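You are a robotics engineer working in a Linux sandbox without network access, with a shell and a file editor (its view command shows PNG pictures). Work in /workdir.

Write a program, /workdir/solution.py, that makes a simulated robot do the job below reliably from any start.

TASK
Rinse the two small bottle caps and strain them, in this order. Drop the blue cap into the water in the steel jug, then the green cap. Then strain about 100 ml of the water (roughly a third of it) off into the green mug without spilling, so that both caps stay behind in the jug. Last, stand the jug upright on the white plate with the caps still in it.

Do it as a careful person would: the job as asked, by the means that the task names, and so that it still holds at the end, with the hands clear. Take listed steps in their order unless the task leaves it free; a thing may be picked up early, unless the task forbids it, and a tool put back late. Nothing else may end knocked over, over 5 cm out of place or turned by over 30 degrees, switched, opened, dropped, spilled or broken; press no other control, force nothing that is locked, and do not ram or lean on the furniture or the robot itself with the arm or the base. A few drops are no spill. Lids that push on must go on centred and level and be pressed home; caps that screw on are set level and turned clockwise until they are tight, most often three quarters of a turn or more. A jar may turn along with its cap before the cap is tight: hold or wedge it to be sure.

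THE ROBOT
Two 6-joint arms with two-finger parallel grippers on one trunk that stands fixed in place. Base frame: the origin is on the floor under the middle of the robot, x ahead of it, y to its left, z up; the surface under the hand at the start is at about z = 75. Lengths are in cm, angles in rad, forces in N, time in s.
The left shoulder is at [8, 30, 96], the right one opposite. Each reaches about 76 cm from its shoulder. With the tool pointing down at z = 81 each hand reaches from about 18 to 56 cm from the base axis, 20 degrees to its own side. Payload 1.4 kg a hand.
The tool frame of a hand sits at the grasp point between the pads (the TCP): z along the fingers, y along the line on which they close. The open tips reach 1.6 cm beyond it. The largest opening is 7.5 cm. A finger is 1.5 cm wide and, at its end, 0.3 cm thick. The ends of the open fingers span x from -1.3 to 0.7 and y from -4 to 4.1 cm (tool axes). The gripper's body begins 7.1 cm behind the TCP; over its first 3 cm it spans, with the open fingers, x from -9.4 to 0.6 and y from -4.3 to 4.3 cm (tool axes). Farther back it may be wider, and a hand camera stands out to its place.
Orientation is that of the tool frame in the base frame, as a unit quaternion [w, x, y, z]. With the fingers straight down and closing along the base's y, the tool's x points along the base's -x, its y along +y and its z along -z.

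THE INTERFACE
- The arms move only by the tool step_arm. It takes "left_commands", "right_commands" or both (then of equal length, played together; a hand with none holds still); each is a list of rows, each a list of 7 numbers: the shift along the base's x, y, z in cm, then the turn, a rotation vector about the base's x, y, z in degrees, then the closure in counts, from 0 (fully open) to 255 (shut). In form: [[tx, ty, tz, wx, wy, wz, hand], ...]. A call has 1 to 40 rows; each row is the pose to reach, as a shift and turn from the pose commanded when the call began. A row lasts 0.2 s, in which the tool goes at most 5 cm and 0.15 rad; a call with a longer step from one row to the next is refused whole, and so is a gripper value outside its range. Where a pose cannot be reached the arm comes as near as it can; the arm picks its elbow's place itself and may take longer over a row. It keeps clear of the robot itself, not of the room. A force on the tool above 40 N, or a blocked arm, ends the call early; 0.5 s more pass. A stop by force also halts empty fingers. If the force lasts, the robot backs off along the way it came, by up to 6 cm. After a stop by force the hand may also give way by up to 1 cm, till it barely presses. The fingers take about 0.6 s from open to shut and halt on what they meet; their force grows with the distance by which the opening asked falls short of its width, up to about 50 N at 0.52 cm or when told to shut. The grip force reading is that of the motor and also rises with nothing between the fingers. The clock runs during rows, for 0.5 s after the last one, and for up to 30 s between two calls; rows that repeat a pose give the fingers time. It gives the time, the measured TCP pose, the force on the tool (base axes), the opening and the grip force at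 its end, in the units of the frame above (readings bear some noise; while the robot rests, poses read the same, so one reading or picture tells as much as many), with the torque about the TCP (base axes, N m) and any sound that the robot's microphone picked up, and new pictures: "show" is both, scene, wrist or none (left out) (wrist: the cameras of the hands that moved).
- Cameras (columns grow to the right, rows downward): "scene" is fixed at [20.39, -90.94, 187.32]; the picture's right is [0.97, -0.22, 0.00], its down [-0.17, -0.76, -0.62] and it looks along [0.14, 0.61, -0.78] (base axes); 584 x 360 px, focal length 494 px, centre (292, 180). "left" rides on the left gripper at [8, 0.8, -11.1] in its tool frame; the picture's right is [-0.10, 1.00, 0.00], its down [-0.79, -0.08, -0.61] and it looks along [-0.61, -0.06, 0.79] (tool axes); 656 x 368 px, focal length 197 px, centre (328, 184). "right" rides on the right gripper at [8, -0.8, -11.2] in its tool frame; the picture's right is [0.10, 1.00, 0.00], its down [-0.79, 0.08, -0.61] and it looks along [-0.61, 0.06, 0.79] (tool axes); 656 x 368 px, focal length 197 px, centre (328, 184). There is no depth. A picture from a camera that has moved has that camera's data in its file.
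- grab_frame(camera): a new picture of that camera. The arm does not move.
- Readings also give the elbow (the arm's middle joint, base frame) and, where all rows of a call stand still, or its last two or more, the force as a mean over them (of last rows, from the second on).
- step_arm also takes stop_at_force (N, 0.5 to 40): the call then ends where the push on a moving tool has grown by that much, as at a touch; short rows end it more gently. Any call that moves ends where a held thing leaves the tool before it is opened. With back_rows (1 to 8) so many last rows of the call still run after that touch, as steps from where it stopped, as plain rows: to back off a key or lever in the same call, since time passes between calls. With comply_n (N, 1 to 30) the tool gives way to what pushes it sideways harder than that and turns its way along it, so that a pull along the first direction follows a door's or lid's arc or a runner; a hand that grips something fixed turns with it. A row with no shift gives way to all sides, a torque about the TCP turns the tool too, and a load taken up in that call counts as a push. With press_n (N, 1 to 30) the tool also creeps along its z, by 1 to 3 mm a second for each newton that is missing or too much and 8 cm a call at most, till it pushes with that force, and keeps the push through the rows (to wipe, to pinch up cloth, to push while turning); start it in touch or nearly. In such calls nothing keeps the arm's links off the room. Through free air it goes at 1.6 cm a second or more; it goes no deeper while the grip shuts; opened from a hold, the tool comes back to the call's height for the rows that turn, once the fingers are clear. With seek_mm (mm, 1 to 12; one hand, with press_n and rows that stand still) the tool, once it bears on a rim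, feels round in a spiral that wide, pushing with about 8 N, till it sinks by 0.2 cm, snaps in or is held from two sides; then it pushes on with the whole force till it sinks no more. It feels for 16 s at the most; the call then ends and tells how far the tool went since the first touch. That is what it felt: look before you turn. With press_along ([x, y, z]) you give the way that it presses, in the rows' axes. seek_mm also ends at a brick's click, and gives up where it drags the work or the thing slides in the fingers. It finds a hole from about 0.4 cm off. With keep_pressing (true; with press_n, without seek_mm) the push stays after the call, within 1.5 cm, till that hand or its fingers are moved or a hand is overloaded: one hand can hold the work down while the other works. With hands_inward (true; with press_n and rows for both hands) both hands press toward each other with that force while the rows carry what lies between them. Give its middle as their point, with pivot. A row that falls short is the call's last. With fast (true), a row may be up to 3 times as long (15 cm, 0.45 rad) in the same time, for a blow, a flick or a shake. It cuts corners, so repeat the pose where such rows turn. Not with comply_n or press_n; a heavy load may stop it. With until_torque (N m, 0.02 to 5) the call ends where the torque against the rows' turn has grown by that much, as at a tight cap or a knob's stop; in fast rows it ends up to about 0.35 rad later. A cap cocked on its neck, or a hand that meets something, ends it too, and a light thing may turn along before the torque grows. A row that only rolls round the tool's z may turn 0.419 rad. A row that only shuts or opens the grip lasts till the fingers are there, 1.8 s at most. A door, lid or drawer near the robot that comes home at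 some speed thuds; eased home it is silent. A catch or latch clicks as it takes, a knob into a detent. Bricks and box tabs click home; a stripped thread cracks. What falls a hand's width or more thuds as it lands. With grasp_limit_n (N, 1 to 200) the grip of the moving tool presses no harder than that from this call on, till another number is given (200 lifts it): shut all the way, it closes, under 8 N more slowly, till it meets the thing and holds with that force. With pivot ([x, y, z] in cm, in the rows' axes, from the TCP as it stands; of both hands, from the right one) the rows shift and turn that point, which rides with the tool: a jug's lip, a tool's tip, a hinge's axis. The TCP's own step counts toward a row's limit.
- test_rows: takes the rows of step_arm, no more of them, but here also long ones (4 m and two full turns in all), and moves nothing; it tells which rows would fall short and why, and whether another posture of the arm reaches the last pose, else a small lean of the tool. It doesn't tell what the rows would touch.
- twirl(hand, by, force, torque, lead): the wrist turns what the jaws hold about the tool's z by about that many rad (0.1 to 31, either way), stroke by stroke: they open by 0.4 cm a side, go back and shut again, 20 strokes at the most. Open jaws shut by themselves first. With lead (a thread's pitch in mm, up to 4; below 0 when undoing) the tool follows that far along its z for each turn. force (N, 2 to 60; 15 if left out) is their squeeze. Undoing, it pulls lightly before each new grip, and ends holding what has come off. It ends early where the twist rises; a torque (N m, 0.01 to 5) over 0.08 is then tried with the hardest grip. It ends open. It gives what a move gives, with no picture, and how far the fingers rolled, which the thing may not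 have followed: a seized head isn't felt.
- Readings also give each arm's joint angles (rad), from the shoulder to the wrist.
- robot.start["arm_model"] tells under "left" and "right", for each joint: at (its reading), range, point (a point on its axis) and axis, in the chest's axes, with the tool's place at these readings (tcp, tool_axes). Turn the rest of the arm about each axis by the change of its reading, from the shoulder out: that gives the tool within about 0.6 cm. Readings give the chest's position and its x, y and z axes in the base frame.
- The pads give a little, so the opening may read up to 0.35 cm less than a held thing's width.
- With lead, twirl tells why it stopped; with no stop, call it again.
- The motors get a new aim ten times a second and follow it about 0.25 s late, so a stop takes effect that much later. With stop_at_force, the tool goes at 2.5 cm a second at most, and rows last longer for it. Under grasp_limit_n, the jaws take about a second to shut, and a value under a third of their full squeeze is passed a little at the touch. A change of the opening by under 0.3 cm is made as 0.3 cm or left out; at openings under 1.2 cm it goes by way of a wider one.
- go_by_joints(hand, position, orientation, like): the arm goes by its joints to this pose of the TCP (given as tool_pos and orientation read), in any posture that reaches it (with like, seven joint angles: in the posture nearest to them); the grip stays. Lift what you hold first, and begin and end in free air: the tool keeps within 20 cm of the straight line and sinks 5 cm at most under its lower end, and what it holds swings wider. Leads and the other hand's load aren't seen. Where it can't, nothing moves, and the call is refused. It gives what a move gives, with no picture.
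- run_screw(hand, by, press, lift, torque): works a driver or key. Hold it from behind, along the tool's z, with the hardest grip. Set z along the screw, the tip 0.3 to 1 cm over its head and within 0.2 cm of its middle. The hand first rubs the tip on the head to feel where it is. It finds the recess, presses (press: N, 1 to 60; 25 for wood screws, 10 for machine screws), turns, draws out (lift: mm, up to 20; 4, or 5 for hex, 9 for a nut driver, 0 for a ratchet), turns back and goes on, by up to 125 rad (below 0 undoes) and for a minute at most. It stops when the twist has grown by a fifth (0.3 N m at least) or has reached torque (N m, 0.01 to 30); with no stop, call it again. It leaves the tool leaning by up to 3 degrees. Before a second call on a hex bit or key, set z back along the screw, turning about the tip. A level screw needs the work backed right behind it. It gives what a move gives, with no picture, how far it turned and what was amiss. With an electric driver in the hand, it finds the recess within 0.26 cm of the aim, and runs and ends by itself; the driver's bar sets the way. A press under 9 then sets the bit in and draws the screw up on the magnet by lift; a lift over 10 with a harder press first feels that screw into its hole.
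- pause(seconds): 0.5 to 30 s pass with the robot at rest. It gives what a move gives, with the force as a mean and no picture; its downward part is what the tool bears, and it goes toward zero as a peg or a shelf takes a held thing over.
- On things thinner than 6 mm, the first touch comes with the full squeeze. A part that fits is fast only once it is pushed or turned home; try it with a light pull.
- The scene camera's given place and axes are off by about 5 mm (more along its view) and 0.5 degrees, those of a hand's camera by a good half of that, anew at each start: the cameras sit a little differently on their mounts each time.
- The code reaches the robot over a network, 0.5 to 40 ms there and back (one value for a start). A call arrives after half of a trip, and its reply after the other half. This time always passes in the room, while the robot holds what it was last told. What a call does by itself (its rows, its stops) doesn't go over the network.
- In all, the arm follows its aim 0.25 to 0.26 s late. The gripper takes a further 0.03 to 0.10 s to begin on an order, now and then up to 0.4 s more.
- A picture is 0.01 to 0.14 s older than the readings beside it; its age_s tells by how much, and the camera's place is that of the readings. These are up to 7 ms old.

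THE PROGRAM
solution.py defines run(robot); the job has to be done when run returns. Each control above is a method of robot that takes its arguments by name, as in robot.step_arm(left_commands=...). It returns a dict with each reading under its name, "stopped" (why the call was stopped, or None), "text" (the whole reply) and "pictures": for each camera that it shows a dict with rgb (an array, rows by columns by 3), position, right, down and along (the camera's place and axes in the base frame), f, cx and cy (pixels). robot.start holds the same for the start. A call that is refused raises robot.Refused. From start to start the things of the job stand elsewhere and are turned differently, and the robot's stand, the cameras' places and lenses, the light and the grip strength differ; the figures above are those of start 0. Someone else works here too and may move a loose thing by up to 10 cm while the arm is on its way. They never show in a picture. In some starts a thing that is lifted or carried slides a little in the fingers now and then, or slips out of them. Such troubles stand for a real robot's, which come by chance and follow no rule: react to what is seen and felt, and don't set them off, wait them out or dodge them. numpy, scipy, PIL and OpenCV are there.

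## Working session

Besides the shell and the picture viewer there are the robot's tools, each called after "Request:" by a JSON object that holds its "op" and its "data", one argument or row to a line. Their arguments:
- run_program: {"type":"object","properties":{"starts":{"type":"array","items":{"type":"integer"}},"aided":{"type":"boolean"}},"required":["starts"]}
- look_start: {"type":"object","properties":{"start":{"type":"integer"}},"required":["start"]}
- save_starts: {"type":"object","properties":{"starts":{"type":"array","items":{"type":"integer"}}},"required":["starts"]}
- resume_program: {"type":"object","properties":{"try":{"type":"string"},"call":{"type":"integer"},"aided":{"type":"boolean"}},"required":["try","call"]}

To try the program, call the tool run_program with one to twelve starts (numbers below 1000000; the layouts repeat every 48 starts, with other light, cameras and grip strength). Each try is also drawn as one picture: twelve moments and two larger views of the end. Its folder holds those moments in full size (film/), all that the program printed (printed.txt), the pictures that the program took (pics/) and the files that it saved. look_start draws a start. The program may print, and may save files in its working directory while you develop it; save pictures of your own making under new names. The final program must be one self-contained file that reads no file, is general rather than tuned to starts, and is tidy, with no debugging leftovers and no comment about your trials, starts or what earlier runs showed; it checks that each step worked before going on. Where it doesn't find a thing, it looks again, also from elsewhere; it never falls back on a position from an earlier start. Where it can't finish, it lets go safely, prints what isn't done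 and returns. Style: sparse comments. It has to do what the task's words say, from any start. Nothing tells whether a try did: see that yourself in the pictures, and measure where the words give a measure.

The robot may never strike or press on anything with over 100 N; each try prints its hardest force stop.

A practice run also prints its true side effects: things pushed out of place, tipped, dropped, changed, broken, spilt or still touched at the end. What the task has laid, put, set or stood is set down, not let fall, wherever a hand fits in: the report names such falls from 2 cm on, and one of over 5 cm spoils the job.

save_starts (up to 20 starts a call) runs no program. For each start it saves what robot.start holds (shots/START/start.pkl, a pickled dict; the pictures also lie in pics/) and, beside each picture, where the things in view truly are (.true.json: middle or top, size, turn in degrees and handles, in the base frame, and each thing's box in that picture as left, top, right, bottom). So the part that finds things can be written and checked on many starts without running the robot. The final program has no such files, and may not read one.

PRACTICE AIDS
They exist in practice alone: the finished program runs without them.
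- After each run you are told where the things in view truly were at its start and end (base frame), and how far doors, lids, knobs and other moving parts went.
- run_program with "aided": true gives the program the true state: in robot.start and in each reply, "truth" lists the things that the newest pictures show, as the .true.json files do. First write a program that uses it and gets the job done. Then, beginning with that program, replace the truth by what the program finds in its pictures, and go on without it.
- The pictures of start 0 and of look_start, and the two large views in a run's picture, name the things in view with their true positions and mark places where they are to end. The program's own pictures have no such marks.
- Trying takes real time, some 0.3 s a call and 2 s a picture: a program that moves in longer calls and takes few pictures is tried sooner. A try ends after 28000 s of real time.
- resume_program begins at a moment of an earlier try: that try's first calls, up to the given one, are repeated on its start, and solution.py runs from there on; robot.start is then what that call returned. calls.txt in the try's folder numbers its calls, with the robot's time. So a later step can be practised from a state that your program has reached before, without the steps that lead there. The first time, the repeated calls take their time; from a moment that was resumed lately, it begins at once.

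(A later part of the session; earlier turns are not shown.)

Request:
{"op": "run_program", "data": {
  "starts": [24,25,27,28,29,32,34,35,5,15,9,11],
  "aided": true
}}

```text
start 24: the program ran to its end; ended at 574 s after 257 calls; force stops 0; side effects: none; picture: runs/035_start24/film.png
truly, at the start (base frame, cm): lid middle [37.0, 26.8, 75.6], turned -90.0 degrees; steel milk jug middle [45.8, 4.4, 80.5], turned -176.0 degrees; lid middle [31.0, 5.8, 75.5], turned -90.0 degrees; mug middle [49.3, -11.5, 79.7], turned -104.0 degrees; side plate middle [55.1, 38.9, 76.0], turned 85.0 degrees
truly, at the end (base frame, cm): steel milk jug middle [53.2, 38.5, 81.1], turned -170.0 degrees; mug middle [49.3, -11.5, 79.7], turned -104.0 degrees; side plate middle [55.1, 38.9, 76.0], turned 85.0 degrees
145 MUG 60 kept 244 sum 303
169 MUG 94 kept 211 sum 305
199 trouble: the jug has slid in the fingers
227 trouble: the jug slid as it was lifted
257 done

start 25: the program ran to its end; ended at 454 s after 219 calls; force stops 0; side effects: none; picture: runs/035_start25/film.png
truly, at the start (base frame, cm): lid middle [37.0, 9.0, 75.6], turned -90.0 degrees; steel milk jug middle [45.9, -4.7, 80.5], turned 15.0 degrees; lid middle [31.0, -12.0, 75.5], turned -90.0 degrees; mug middle [49.4, -23.3, 79.7], turned -24.0 degrees; side plate middle [59.3, 17.2, 76.0], turned 17.0 degrees
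truly, at the end (base frame, cm): steel milk jug middle [58.3, 16.1, 81.1], turned -138.0 degrees; mug middle [49.4, -23.3, 79.7], turned -24.0 degrees; side plate middle [59.3, 17.2, 76.0], turned 17.0 degrees
172 MUG 49 kept 243 sum 292
199 MUG 99 kept 197 sum 296
219 done

start 27: the program ran to its end; ended at 622 s after 285 calls; force stops 0; side effects: none; picture: runs/035_start27/film.png
truly, at the start (base frame, cm): lid middle [37.0, 21.2, 75.6], turned -90.0 degrees; steel milk jug middle [49.5, 5.4, 80.5], turned -31.0 degrees; lid middle [31.0, 0.2, 75.5], turned -90.0 degrees; mug middle [52.9, -15.9, 79.7], turned -177.0 degrees; side plate middle [57.2, 38.5, 76.0], turned 59.0 degrees
truly, at the end (base frame, cm): steel milk jug middle [55.5, 38.5, 81.1], turned -171.0 degrees; mug middle [52.9, -15.9, 79.7], turned -177.0 degrees; side plate middle [57.2, 38.5, 76.0], turned 59.0 degrees
152 trouble: the jug slid as it was lifted
204 MUG 41 kept 244 sum 285
232 MUG 101 kept 195 sum 296
285 done

start 28: the program ran to its end; ended at 227 s after 97 calls; force stops 0; side effects: none; picture: runs/035_start28/film.png
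truly, at the start (base frame, cm): lid middle [40.5, 15.0, 75.6], turned -90.0 degrees; steel milk jug middle [50.0, -0.7, 80.5], turned 56.0 degrees; lid middle [34.5, -6.0, 75.5], turned -90.0 degrees; mug middle [54.5, -18.1, 79.7], turned 75.0 degrees; side plate middle [62.6, 30.6, 76.0], turned -172.0 degrees
truly, at the end (base frame, cm): lid middle [40.5, 15.0, 75.6], turned -90.0 degrees; steel milk jug middle [50.0, -0.7, 80.5], turned 56.0 degrees; lid middle [34.5, -6.0, 75.5], turned -90.0 degrees; mug middle [54.5, -18.1, 79.7], turned 75.0 degrees; side plate middle [62.6, 30.6, 76.0], turned -172.0 degrees
65 trouble: no room to grasp the blue cap
69 trouble: no room to grasp the blue cap
73 trouble: no room to grasp the blue cap
77 trouble: no room to grasp the blue cap
81 trouble: no room to grasp the blue cap
85 trouble: no room to grasp the blue cap
89 trouble: no room to grasp the blue cap
93 trouble: no room to grasp the blue cap
97 trouble: no room to grasp the blue cap
97 gave up (no room to grasp the blue cap); not done: drop the blue cap into the jug, drop the green cap into the jug, strain 100 ml into the mug, stand the jug on the plate

start 29: the program ran to its end; ended at 470 s after 238 calls; force stops 0; side effects: none; picture: runs/035_start29/film.png
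truly, at the start (base frame, cm): lid middle [37.0, 3.1, 75.6], turned -90.0 degrees; steel milk jug middle [45.1, -17.5, 80.5], turned 149.0 degrees; lid middle [31.0, -17.9, 75.5], turned -90.0 degrees; mug middle [51.3, -36.9, 79.7], turned -10.0 degrees; side plate middle [69.1, 1.3, 76.0], turned 45.0 degrees
truly, at the end (base frame, cm): steel milk jug middle [67.7, 1.8, 81.1], turned 155.0 degrees; mug middle [51.3, -36.9, 79.7], turned -10.0 degrees; side plate middle [69.1, 1.3, 76.0], turned 44.0 degrees
154 MUG 41 kept 242 sum 283
210 MUG 110 kept 192 sum 302
238 done

start 32: the program crashed; ended at 449 s after 185 calls; force stops 0; side effects: mug tipped; spilled 22 ml or g; mug was pushed out of place; milk jug is still touched; something was spilt; spare milk/cap does not stay where it was left; picture: runs/035_start32/film.png
truly, at the start (base frame, cm): lid middle [39.7, 10.0, 75.6], turned -90.0 degrees; steel milk jug middle [46.1, -1.8, 80.5], turned -119.0 degrees; lid middle [33.7, -11.0, 75.5], turned -90.0 degrees; mug middle [49.5, -25.5, 79.7], turned 92.0 degrees; side plate middle [63.1, 23.1, 76.0], turned 21.0 degrees
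truly, at the end (base frame, cm): lid middle [27.7, -66.4, 81.2], turned 50.0 degrees; steel milk jug middle [26.4, -63.7, 86.2], turned 162.0 degrees; lid middle [28.5, -63.7, 80.4], turned -142.0 degrees; mug middle [22.3, -69.7, 79.4], turned 83.0 degrees; side plate middle [63.1, 23.1, 76.0], turned 21.0 degrees; cup lid middle [39.0, -104.1, 78.5], turned -48.0 degrees; cup lid middle [39.0, -104.1, 77.9], turned -115.0 degrees; cup lid middle [39.0, -104.1, 77.3], turned 177.0 degrees; cup lid middle [39.0, -104.1, 76.7], turned 110.0 degrees; plastic bag middle [33.0, -105.3, 77.3]
g went [40.0, -21.4, 79.7] -> [39.4, -39.2, 79.7]
177    TRUTH mug went [39.4, -39.2, 79.7] -> [35.3, -42.4, 79.8]
179    TRUTH mug went [35.3, -42.4, 79.8] -> [33.1, -48.8, 80.2]
181    TRUTH mug went [33.1, -48.8, 80.2] -> [27.6, -55.1, 78.1]
183    TRUTH mug went [27.6, -55.1, 78.1] -> [24.7, -62.7, 78.1]
185    TRUTH mug went [24.7, -62.7, 78.1] -> [22.3, -69.7, 79.4]
Traceback (most recent call last):
  File "solution.py", line 2217, in run
    work(cell)
    ~~~~^^^^^^
  File "solution.py", line 1865, in work
    trouble = persist(step, recover, 9)
  File "solution.py", line 1845, in persist
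    step()
    ~~~~^^
  File "solution.py", line 2214, in second
    strain(self)
    ~~~~~~^^^^^^
  File "solution.py", line 2162, in f
    r = inner(self, *a, **kw)
  File "solution.py", line 1791, in strain
    cell.study("mug")
    ~~~~~~~~~~^^^^^^^
  File "solution.py", line 2162, in f
    r = inner(self, *a, **kw)
  File "solution.py", line 1226, in study
    view = self.peek(arm, target, 20.0 if hints else 28.0, slant) or self.peek(arm, target, 28.0, (0, 55))
           ~~~~~~~~~^^^^^^^^^^^^^^^^^^^^^^^^^^^^^^^^^^^^^^^^^^^^^
  File "solution.py", line 1209, in peek
    arm.travel(T)
    ~~~~~~~~~~^^^
  File "solution.py", line 1013, in travel
    self.follow(path)
    ~~~~~~~~~~~^^^^^^
  File "solution.py", line 941, in follow
    self.send(aims)
    ~~~~~~~~~^^^^^^
  File "solution.py", line 916, in send
    stopped = self.step([row.tolist() + [self.closure] for row in rows])
  File "solution.py", line 1957, in <lambda>
    setattr(cls, name, lambda self, *a, **kw: f(inner, self, *a, **kw))
                                              ~^^^^^^^^^^^^^^^^^^^^^^^
  File "solution.py", line 1982, in _
    r = inner(self, rows, **kw)
  File "solution.py", line 892, in step
    self.cell.last = robot.step_arm(**{self.name + "_commands": rows}, **options)
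                     ~~~~~~~~~~~~~~^^^^^^^^^^^^^^^^^^^^^^^^^^^^^^^^^^^^^^^^^^^^^^
  File "solution.py", line 1943, in call
    r = _note(a(**kw))
  File "solution.py", line 1898, in _note
    n = {3.2: 'blue', 2.7: 'green', 11.6: 'mug', 12.5: 'jug', 20.0: 'plate'}.get(t['size'][0], t["name"])
                                                                                 ~^^^^^^^^
KeyError: 'size'

start 34: the program ran to its end; ended at 529 s after 252 calls; force stops 0; side effects: none; picture: runs/035_start34/film.png
truly, at the start (base frame, cm): lid middle [42.7, 15.0, 75.6], turned -90.0 degrees; steel milk jug middle [50.9, -3.0, 80.5], turned 19.0 degrees; lid middle [36.7, -6.0, 75.5], turned -90.0 degrees; mug middle [56.0, -29.0, 79.7], turned 10.0 degrees; side plate middle [72.2, 17.8, 76.0], turned 16.0 degrees
truly, at the end (base frame, cm): steel milk jug middle [70.7, 18.5, 81.1], turned 170.0 degrees; mug middle [56.0, -29.0, 79.7], turned 11.0 degrees; side plate middle [72.2, 17.8, 76.0], turned 16.0 degrees
175 MUG 48 kept 242 sum 290
202 MUG 93 kept 199 sum 292
252 done

start 35: the program ran to its end; ended at 256 s after 107 calls; force stops 0; side effects: none; picture: runs/035_start35/film.png
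truly, at the start (base frame, cm): lid middle [37.0, 23.1, 75.6], turned -90.0 degrees; steel milk jug middle [43.7, 8.3, 80.5], turned 130.0 degrees; lid middle [31.0, 2.1, 75.5], turned -90.0 degrees; mug middle [49.3, -11.0, 79.7], turned 35.0 degrees; side plate middle [63.1, 30.8, 76.0], turned -102.0 degrees
truly, at the end (base frame, cm): lid middle [37.0, 23.1, 75.6], turned -90.0 degrees; steel milk jug middle [43.7, 8.3, 80.5], turned 130.0 degrees; lid middle [31.0, 2.1, 75.5], turned -90.0 degrees; mug middle [54.0, -5.6, 79.7], turned 34.0 degrees; side plate middle [63.1, 30.8, 76.0], turned -102.0 degrees
55    TRUTH mug went [49.3, -11.0, 79.7] -> [54.0, -5.6, 79.7]
75 trouble: no room to grasp the blue cap
79 trouble: no room to grasp the blue cap
83 trouble: no room to grasp the blue cap
87 trouble: no room to grasp the blue cap
91 trouble: no room to grasp the blue cap
95 trouble: no room to grasp the blue cap
99 trouble: no room to grasp the blue cap
103 trouble: no room to grasp the blue cap
107 trouble: no room to grasp the blue cap
107 gave up (no room to grasp the blue cap); not done: drop the blue cap into the jug, drop the green cap into the jug, strain 100 ml into the mug, stand the jug on the plate

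start 5: the program ran to its end; ended at 469 s after 215 calls; force stops 0; side effects: none; picture: runs/035_start5/film.png
truly, at the start (base frame, cm): lid middle [32.0, 6.1, 75.6], turned -90.0 degrees; steel milk jug middle [38.3, -6.8, 80.5], turned 172.0 degrees; lid middle [26.0, -14.9, 75.5], turned -90.0 degrees; mug middle [44.9, -29.4, 79.7], turned -155.0 degrees; side plate middle [66.3, 6.5, 76.0], turned -57.0 degrees
truly, at the end (base frame, cm): steel milk jug middle [64.9, 6.0, 81.1], turned -149.0 degrees; mug middle [44.9, -29.4, 79.7], turned -155.0 degrees; side plate middle [66.3, 6.5, 76.0], turned -57.0 degrees
166 MUG 48 kept 242 sum 289
192 MUG 99 kept 198 sum 296
215 done

start 15: the program ran to its end; ended at 478 s after 218 calls; force stops 0; side effects: none; picture: runs/035_start15/film.png
truly, at the start (base frame, cm): lid middle [32.0, 18.1, 75.6], turned -90.0 degrees; steel milk jug middle [41.2, 3.4, 80.5], turned 155.0 degrees; lid middle [26.0, -2.9, 75.5], turned -90.0 degrees; mug middle [47.3, -17.3, 79.7], turned -83.0 degrees; side plate middle [57.7, 34.5, 76.0], turned -63.0 degrees
truly, at the end (base frame, cm): steel milk jug middle [56.0, 34.4, 81.1], turned -175.0 degrees; mug middle [47.3, -17.3, 79.7], turned -83.0 degrees; side plate middle [57.7, 34.5, 76.0], turned -63.0 degrees
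147 MUG 45 kept 242 sum 287
175 MUG 107 kept 193 sum 300
218 done

start 9: the program ran to its end; ended at 530 s after 234 calls; force stops 0; side effects: none; picture: runs/035_start9/film.png
truly, at the start (base frame, cm): lid middle [27.6, 20.0, 75.6], turned -90.0 degrees; steel milk jug middle [35.3, 10.5, 80.5], turned 175.0 degrees; lid middle [21.6, -1.0, 75.5], turned -90.0 degrees; mug middle [41.3, -9.6, 79.7], turned -46.0 degrees; side plate middle [57.9, 17.7, 76.0], turned -82.0 degrees
truly, at the end (base frame, cm): steel milk jug middle [57.0, 16.6, 81.1], turned -138.0 degrees; mug middle [41.3, -9.6, 79.7], turned -46.0 degrees; side plate middle [57.9, 17.7, 76.0], turned -82.0 degrees
185 MUG 46 kept 243 sum 290
212 MUG 103 kept 198 sum 301
234 done

start 11: the program ran to its end; ended at 499 s after 224 calls; force stops 0; side effects: none; picture: runs/035_start11/film.png
truly, at the start (base frame, cm): lid middle [28.8, 7.6, 75.6], turned -45.0 degrees; steel milk jug middle [46.0, 4.8, 80.5], turned -38.0 degrees; lid middle [39.5, -11.5, 75.5], turned -45.0 degrees; mug middle [66.7, -11.1, 79.7], turned 130.0 degrees; side plate middle [47.7, 31.7, 76.0], turned 163.0 degrees
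truly, at the end (base frame, cm): steel milk jug middle [47.1, 30.0, 81.1], turned -108.0 degrees; mug middle [66.7, -11.1, 79.7], turned 130.0 degrees; side plate middle [47.7, 31.7, 76.0], turned 163.0 degrees
174 MUG 27 kept 242 sum 269
201 MUG 96 kept 179 sum 275
224 done
```

```bash
cd /workdir; head -42 runs/035_start28/log.txt | cut -c1-150; echo; sed -n '1,70p' runs/035_start35/log.txt | cut -c1-150
```

```text
  6    11s   16r    find [0] jug 0.63 [ 88.21 -29.06] [ 39.25 -26.82  18.58]
  6    11s   16r    find [0] mug 0.14 [33.52  3.  ] [ -20.51   22.89 -173.21]
  6    11s   16r    find [0] plate 0.34 [62.36 28.77] [-0.24 -1.83  0.  ]
  6    11s   16r    find [0] blue 0.53 [40.01 13.7 ] [-0.49 -1.3   0.  ]
  6    11s   16r    find [0] green 0.61 [33.98 -7.92] [-0.52 -1.92  0.  ]
 41   116s  208r    find [18] jug 0.64 [ 87.69 -28.53] [ 38.72 -26.29  18.58]
 41   116s  209r    find [18] blue 0.18 [40.33 14.33] [-0.17 -0.67  0.  ]
 41   116s  209r    find [18] green 0.25 [34.05 -6.5 ] [-0.45 -0.5   0.  ]
 41   116s  209r >> Cell  study jug
 43   125s  230r    find [19] jug 0.35 [ 88.62 -18.71] [ 39.65 -16.47  -2.75]
 43   125s  231r    find [19] jug 0.59 [ 92.22 -11.74] [43.25 -9.51 -0.2 ]
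 45   129s  244r    find [20] jug 0.59 [90.26 -5.93] [41.29 -3.7   6.21]
 47   134s  256r    find [21] jug 0.56 [87.98 -2.82] [39.01 -0.58 -5.  ]
 47   134s  256r >> Cell  study mug
 51   152s  291r    find [22] mug 0.55 [ 53.45 -20.69] [-0.57 -0.8   1.12]
 51   152s  291r    ear [-0.57 -0.8   0.  ] votes 0.29
 54   165s  315r    look 23 right not located
 54   165s  315r    find [23] mug 0.56 [ 53.31 -20.7 ] [-0.71 -0.82 69.68]
 54   165s  315r    ear [-0.71 -0.82  0.  ] votes 0.34
 54   165s  315r >> Cell  study plate
 57   177s  341r    find [24] plate 0.30 [ 87.88 -54.33] [ 25.27 -84.93   0.  ]
 59   182s  355r    find [25] plate 0.84 [62.55 29.3 ] [-0.05 -1.3   0.  ]
 61   188s  369r    find [26] plate 0.82 [62.77 29.2 ] [ 0.17 -1.4   0.  ]
 62   190s  373r    off left [-0.06 -0.14 -0.7 ] 0.6 deg load 0.00
 64   196s  387r    find [27] blue 0.38 [40.43 14.45] [-0.07 -0.55  0.  ]
 64   196s  387r    find [27] green 0.47 [34.25 -6.63] [-0.25 -0.63  0.  ]
 64   196s  387r == dumped s1 at call 64
 65   196s  389r    moved? [28] jug True near 0.34 hidden 0.00 [-0.24 10.4 ] [  38.77    9.81 -128.79]
 65   196s  389r    moved? [28] plate False near 0.39 hidden 0.08 [0. 0.] [ 0.17 -1.4   0.  ]
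 65   196s  390r >> Cap blue pick
 65   196s  390r trouble: no room to grasp the blue cap
 66   196s  392r    moved? [29] plate False near 0.39 hidden 0.08 [0. 0.] [ 0.17 -1.4   0.  ]
 67   196s  395r    find [30] blue 0.40 [40.25 14.44] [-0.25 -0.56  0.  ]
 67   196s  395r >> Cell  study blue
 69   203s  407r    find [31] blue 0.82 [40.25 14.06] [-0.25 -0.94  0.  ]
 69   203s  407r >> Cap blue pick
 69   203s  407r trouble: no room to grasp the blue cap
 71   203s  412r    find [33] blue 0.45 [40.56 13.58] [ 0.06 -1.42  0.  ]
 71   203s  412r >> Cell  study blue
 73   207s  418r    find [34] blue 0.82 [40.19 14.04] [-0.31 -0.96  0.  ]
 73   207s  418r >> Cap blue pick
 73   207s  419r trouble: no room to grasp the blue cap

  6    11s   18r    find [0] jug 0.57 [86.16 15.54] [ 41.27   8.65 159.54]
  6    11s   18r    find [0] mug 0.02 [ 43.12 -12.36] [ -4.66  -0.3  -16.25]
  6    11s   18r    find [0] plate 0.30 [26.62 25.95] [-36.48  -4.85   0.  ]
  6    11s   18r    find [0] blue 0.14 [36.55 23.5 ] [-0.45  0.4   0.  ]
  6    11s   19r    find [0] green 0.14 [ 45.76 -10.46] [ 14.76 -12.56   0.  ]
 29    79s  134r    look 12 right not located
 41   112s  187r    find [18] jug 0.60 [86.56  7.15] [ 41.67   0.26 158.3 ]
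 41   112s  187r >> Cell  study jug
 43   121s  205r    look 19 left not located
 43   121s  205r    find [19] jug 0.57 [90.51  8.64] [ 45.62   1.76 159.47]
 43   121s  205r >> Cell  study mug
 46   136s  240r    find [20] mug 0.11 [ 47.22 -13.02] [ -0.57  -0.95 -15.79]
 49   149s  269r    find [21] mug 0.01 [86.97 35.02] [ 39.18  47.08 -56.62]
 52   160s  293r    look 22 right not located
 52   160s  293r    find [22] mug 0.17 [ 47.05 -12.77] [  -0.74   -0.7  -122.5 ]
 54   165s  302r    look 23 right not located
 54   165s  303r    find [23] mug 0.69 [ 47.05 -12.67] [  -0.74   -0.61 -146.37]
 54   165s  303r    ear [ -0.74  -0.61 -20.  ] votes 0.00
 55   170s  313r    TRUTH mug went [49.3, -11.0, 79.7] -> [54.0, -5.6, 79.7]
 56   170s  315r    find [24] mug 0.67 [51.95 -7.64] [-0.51 -1.01 -4.5 ]
 56   170s  315r    ear [ -0.51  -1.01 -19.  ] votes 0.00
 58   177s  330r    look 25 right not located
 58   177s  330r    find [25] mug 0.46 [52.11 -7.66] [-0.36 -1.02 -2.37]
 58   177s  330r    ear [-0.36 -1.02  1.  ] votes 0.48
 58   177s  330r >> Cell  study plate
 60   182s  341r    find [26] plate 0.92 [63.2 29.7] [ 0.1 -1.1  0. ]
 63   194s  365r    find [27] plate 0.91 [63.23 29.67] [ 0.13 -1.13  0.  ]
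 66   202s  381r    find [28] blue 0.28 [36.96 22.44] [-0.04 -0.66  0.  ]
 66   202s  381r    find [28] green 0.00 [ 15.31 -55.69] [-15.69 -57.79   0.  ]
 66   202s  381r == dumped s1 at call 66
 67   202s  382r    moved? [29] jug True near 0.30 hidden 0.00 [-3.87  4.77] [ 41.75   6.52 167.79]
 68   202s  384r    find [30] blue 0.28 [36.96 22.44] [-0.04 -0.66  0.  ]
 68   202s  384r >> Cell  study blue
 70   209s  400r    find [31] blue 0.26 [45.55 20.21] [ 8.55 -2.89  0.  ]
 73   221s  432r    find [32] blue 0.88 [36.99 22.3 ] [-0.01 -0.8   0.  ]
 75   226s  446r    find [33] blue 0.89 [36.86 22.24] [-0.14 -0.86  0.  ]
 75   226s  446r >> Cap blue pick
 75   226s  446r trouble: no room to grasp the blue cap
 77   226s  452r    find [35] blue 0.00 [37.18 22.13] [ 0.18 -0.97  0.  ]
 77   226s  452r    find [35] blue 0.00 [37.16 22.12] [ 0.16 -0.98  0.  ]
 77   226s  452r >> Cell  study blue
 79   232s  463r    find [36] blue 0.82 [36.78 22.33] [-0.22 -0.77  0.  ]
 79   232s  463r >> Cap blue pick
 79   232s  463r trouble: no room to grasp the blue cap
 80   232s  467r    moved? [37] mug False near 0.00 hidden 0.82 [0. 0.] [-0.36 -1.02  1.  ]
 81   232s  469r    find [38] blue 0.52 [36.84 22.65] [-0.16 -0.45  0.  ]
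 81   232s  469r >> Cell  study blue
 83   236s  475r    find [39] blue 0.83 [36.82 22.32] [-0.18 -0.78  0.  ]
 83   236s  475r >> Cap blue pick
 83   236s  476r trouble: no room to grasp the blue cap
 84   236s  479r    moved? [40] mug False near 0.00 hidden 0.75 [0. 0.] [-0.36 -1.02  1.  ]
 85   236s  481r    find [41] blue 0.51 [36.83 22.65] [-0.17 -0.45  0.  ]
 85   236s  481r >> Cell  study blue
 87   239s  489r    find [42] blue 0.81 [36.83 22.32] [-0.17 -0.78  0.  ]
 87   239s  489r >> Cap blue pick
 87   239s  489r trouble: no room to grasp the blue cap
 88   239s  493r    moved? [43] mug False near 0.00 hidden 0.76 [0. 0.] [-0.36 -1.02  1.  ]
 89   239s  495r    find [44] blue 0.50 [36.78 22.67] [-0.22 -0.43  0.  ]
 89   239s  495r >> Cell  study blue
 91   242s  501r    find [45] blue 0.83 [36.76 22.32] [-0.24 -0.78  0.  ]
 91   242s  501r >> Cap blue pick
 91   242s  501r trouble: no room to grasp the blue cap
 92   242s  505r    moved? [46] mug False near 0.00 hidden 0.82 [0. 0.] [-0.36 -1.02  1.  ]
 93   242s  506r    find [47] blue 0.49 [36.8  22.66] [-0.2  -0.44  0.  ]
 93   242s  506r >> Cell  study blue
 95   246s  514r    find [48] blue 0.82 [36.8  22.31] [-0.2  -0.79  0.  ]
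 95   246s  514r >> Cap blue pick
 95   246s  514r trouble: no room to grasp the blue cap
 96   246s  518r    moved? [49] mug False near 0.00 hidden 0.79 [0. 0.] [-0.36 -1.02  1.  ]
 97   246s  520r    find [50] blue 0.52 [36.81 22.63] [-0.19 -0.47  0.  ]
```

```bash
cd /workdir && cat runs/035_start32/log.txt | cut -c1-160 | sed -n '1,150p'
```

```text
  6    11s   17r    find [0] jug 0.87 [46.74 -0.09] [-0.26  0.09 -1.42]
  6    11s   17r    find [0] mug 0.61 [ 49.48 -26.92] [ -0.08   0.43 -42.05]
  6    11s   17r    ear [ -0.08   0.43 -52.  ] votes 0.00
  6    11s   17r    find [0] plate 0.87 [62.98 23.27] [-0.12  0.17 -0.  ]
  6    11s   17r    find [0] blue 0.63 [39.41 10.1 ] [-0.29  0.1   0.  ]
  6    11s   17r    find [0] green 0.82 [ 33.59 -10.62] [-0.11  0.38  0.  ]
 41   120s  195r    find [18] jug 0.89 [46.6  -1.15] [-0.4  -0.97 -1.75]
 41   120s  195r    find [18] mug 0.61 [ 49.05 -28.31] [-0.52 -0.96  2.47]
 41   120s  195r    ear [ -0.52  -0.96 -52.  ] votes 0.00
 41   120s  195r    find [18] plate 0.87 [63.22 22.12] [ 0.12 -0.98 -0.  ]
 41   120s  195r    find [18] blue 0.62 [39.52  9.11] [-0.18 -0.89  0.  ]
 41   120s  196r    find [18] green 0.83 [ 33.28 -11.63] [-0.42 -0.63  0.  ]
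 41   120s  196r >> Cell  study jug
 43   127s  212r    find [19] jug 0.81 [46.81 -0.99] [-0.19 -0.81 -1.  ]
 43   127s  212r >> Cell  study mug
 44   133s  226r    TRUTH mug went [49.5, -25.5, 79.7] -> [44.4, -22.8, 79.7]
 45   133s  228r    find [20] mug 0.03 [ 48.27 -18.91] [   3.7     5.74 -177.87]
 45   133s  228r    find [20] mug 0.01 [ 48.09 -18.83] [  3.53   5.81 -32.3 ]
 46   133s  233r    TRUTH mug went [44.4, -22.8, 79.7] -> [40.7, -20.9, 79.7]
 46   133s  233r    find [21] mug 0.65 [ 40.2  -23.45] [-0.66 -0.71 -1.41]
 46   133s  233r    ear [ -0.66  -0.71 -55.  ] votes 0.00
 48   137s  242r    find [22] mug 0.36 [ 40.09 -23.48] [-0.77 -0.74 -1.7 ]
 48   137s  242r    ear [-0.77 -0.74  0.  ] votes 0.58
 48   137s  242r >> Cell  study plate
 51   151s  269r    find [23] plate 0.86 [63.2  22.19] [ 0.1  -0.91 -0.  ]
 52   153s  272r    off left [-0.32 -0.08 -0.6 ] 1.0 deg load 0.00
 54   158s  285r    find [24] blue 0.64 [39.44  9.14] [-0.26 -0.86  0.  ]
 54   158s  285r    find [24] green 0.83 [ 33.25 -11.67] [-0.45 -0.67  0.  ]
 54   158s  285r == dumped s1 at call 54
 55   158s  287r >> Cap blue pick
 59   166s  304r    find [27] blue 0.90 [39.52  9.3 ] [-0.18 -0.7   0.  ]
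 61   169s  312r    find [28] blue 0.89 [39.51  9.21] [-0.19 -0.79  0.  ]
 63   174s  320r    shut left 3.08 15.7
 64   177s  325r >> Cap blue drop
 67   182s  340r    near [30] jug 0.92 hidden 0.00 [-0.1   0.01] [-0.29 -0.81 -1.  ]
 72   188s  362r >> Cap blue in_jug
 72   188s  362r >> Cell  study jug
 75   201s  400r    find [31] jug 0.68 [46.75 -1.26] [-0.25 -1.07 -1.  ]
 75   201s  400r    inside [31] blue 2.9 [47.6, -1.1, 76.0]
 76   201s  408r >> Cap green pick
 80   211s  441r    find [34] green 0.90 [ 33.3  -11.63] [-0.4  -0.63  0.  ]
 82   214s  451r    find [35] green 0.90 [ 33.19 -11.7 ] [-0.51 -0.7   0.  ]
 84   220s  467r    shut right 2.67 10.0
 85   222s  475r >> Cap green drop
 88   226s  490r    near [37] jug 0.87 hidden 0.00 [-0.07  0.09] [-0.32 -0.98 -1.  ]
 93   232s  513r >> Cap green in_jug
 93   232s  513r >> Cell  study jug
 95   238s  533r    find [38] jug 0.79 [46.63 -1.08] [-0.36 -0.9  -1.42]
 95   238s  533r    inside [38] green 3.0 [47.0, -0.4, 77.2]
 95   238s  533r == dumped s2 at call 95
 95   238s  533r >> Jug  strain
 95   238s  533r >> Cell  study mug
 97   245s  560r    find [39] mug 0.40 [ 40.28 -23.38] [-0.58 -0.63 -0.33]
 97   245s  560r    ear [-0.58 -0.63  0.  ] votes 1.07
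 98   245s  565r >> Cell  study jug
100   252s  586r    find [41] jug 0.77 [46.69 -1.06] [-0.31 -0.87 -1.96]
100   252s  588r plan pour_options right rim lean 20 at -76 (array([48.,  0.]), -140) 2.1s
100   252s  588r >> Jug  take right
108   265s  627r    moved? [42, 43] jug False near 0.86 hidden 0.00 [0. 0.] [-0.31 -0.87 -1.96]
112   271s  659r    shut right 0.57 58.2
114   275s  720r >> Jug  carry
115   275s  722r    hang 44 seen None droop 0.0 tilt 0.1 true 8 [-0.91 -0.87 -0.39]
118   278s  762r    hang 45 seen None droop 0.0 tilt 0.1 true 8 [-0.93 -0.49 -0.42]
119   278s  766r >> Jug  set_down
121   284s  848r    relax right lead [-0.12 -0.43 -0.93] went [-0.02 -0.    0.11] [3.8, 2.9, 2.1] true [47.4, -0.7, 80.9] yaw -137.0 tilt 8 (call 121)
123   288s  865r    off right [0.1  0.4  0.67] 1.1 deg load 0.00
124   290s  869r    after set_down true [47.6, -0.9, 80.5] yaw -137.0 tilt 0 (call 124) | believed [46.58 -1.19 80.5 ] yaw -140 tilt 0.0 None
125   290s  872r >> Cell  study jug
127   295s  892r    find [48] jug 0.81 [48.58 -0.43] [-0.37 -0.79 -0.55]
127   295s  894r plan pour_options right handle lean 55 at 0 None 1.7s
127   295s  894r >> Jug  take right
135   314s  960r    shut right 1.2 57.5
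138   320s  999r    foot 51 2.6
140   326s 1036r    relax right lead [-0.11  0.17  0.2 ] went [ 0.01 -0.1  -0.14] [-3.3, -1.9, 3.6] true [47.6, -0.8, 80.8] yaw -137.0 tilt 3 (call 140)
143   331s 1060r trouble: the jug slid as it was lifted
145   340s 1085r >> Jug  strain
145   340s 1085r >> Cell  study mug
147   346s 1105r    find [52] mug 0.33 [ 40.2  -23.55] [-0.66 -0.8  -2.37]
147   346s 1105r    ear [-0.66 -0.8   0.  ] votes 1.04
148   346s 1109r >> Cell  study jug
150   355s 1133r    find [54] jug 0.77 [48.63 -0.49] [-0.22 -0.95 -0.97]
150   355s 1135r plan pour_options right handle lean 55 at 0 None 1.6s
150   355s 1135r >> Jug  take right
160   376s 1203r    shut right 1.22 57.9
163   380s 1230r    foot 57 -2.7
163   380s 1230r >> Jug  carry
164   380s 1232r    hang 58 seen 0.0 droop 0.0 tilt 0.7 true 1 [-0.35 -1.06 -0.16]
165   386s 1299r    TRUTH mug went [40.7, -20.9, 79.7] -> [39.9, -21.2, 79.7]
165   386s 1299r    [ None stopped in row 10 (right hand): the held thing left the tool; the commanded pose is now the measured one ]
165   386s 1299r trouble: the right arm was stopped: stopped in row 10 (right hand): the held thing left the tool; the commanded pose is now the measured one
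169   394s 1355r    relax right lead [1.77 0.88 3.88] went [-2.64 -0.69 -7.04] [-4.3, 0.0, 7.6] true [42.4, -12.2, 80.5] yaw -154.0 tilt 0 (call 169)
171   403s 1432r    off right [-4.04 -2.87 -6.  ] 14.3 deg load 0.00
174   417s 1611r    TRUTH mug went [40.0, -21.4, 79.7] -> [39.4, -39.2, 79.7]
174   417s 1611r >> Jug  strain
174   417s 1611r >> Cell  study mug
176   422s 1746r    find [59] mug 0.11 [ 39.12 -36.  ] [-2.12  3.33 41.62]
176   422s 1746r    find [59] mug 0.26 [ 40.36 -40.58] [-0.89 -1.25 -4.59]
176   422s 1746r    ear [-0.89 -1.25 -6.  ] votes 0.63
177   430s 1922r    TRUTH mug went [39.4, -39.2, 79.7] -> [35.3, -42.4, 79.8]
178   430s 1930r    find [60] mug 0.38 [ 36.14 -43.34] [-1.01 -0.94 -1.03]
178   430s 1930r    ear [-1.01 -0.94 -5.  ] votes 0.73
179   435s 2059r    TRUTH mug went [35.3, -42.4, 79.8] -> [33.1, -48.8, 80.2]
180   435s 2067r    find [61] mug 0.30 [ 32.25 -52.73] [ -2.7   -4.03 -30.17]
180   435s 2067r    ear [ -2.7   -4.03 172.  ] votes 0.17
181   440s 2174r    TRUTH mug went [33.1, -48.8, 80.2] -> [27.6, -55.1, 78.1]
182   440s 2185r    find [62] mug 0.25 [ 30.66 -59.83] [  2.02  -3.19 -27.45]
182   440s 2185r    ear [ 2.02 -3.19 51.  ] votes 0.75
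183   444s 2255r    TRUTH mug went [27.6, -55.1, 78.1] -> [24.7, -62.7, 78.1]
184   444s 2262r    find [63] mug 0.32 [ 27.06 -64.47] [2.04 0.05 7.04]
184   444s 2262r    ear [  2.04   0.05 105.  ] votes 0.22
185   449s 2316r    TRUTH mug went [24.7, -62.7, 78.1] -> [22.3, -69.7, 79.4]
```

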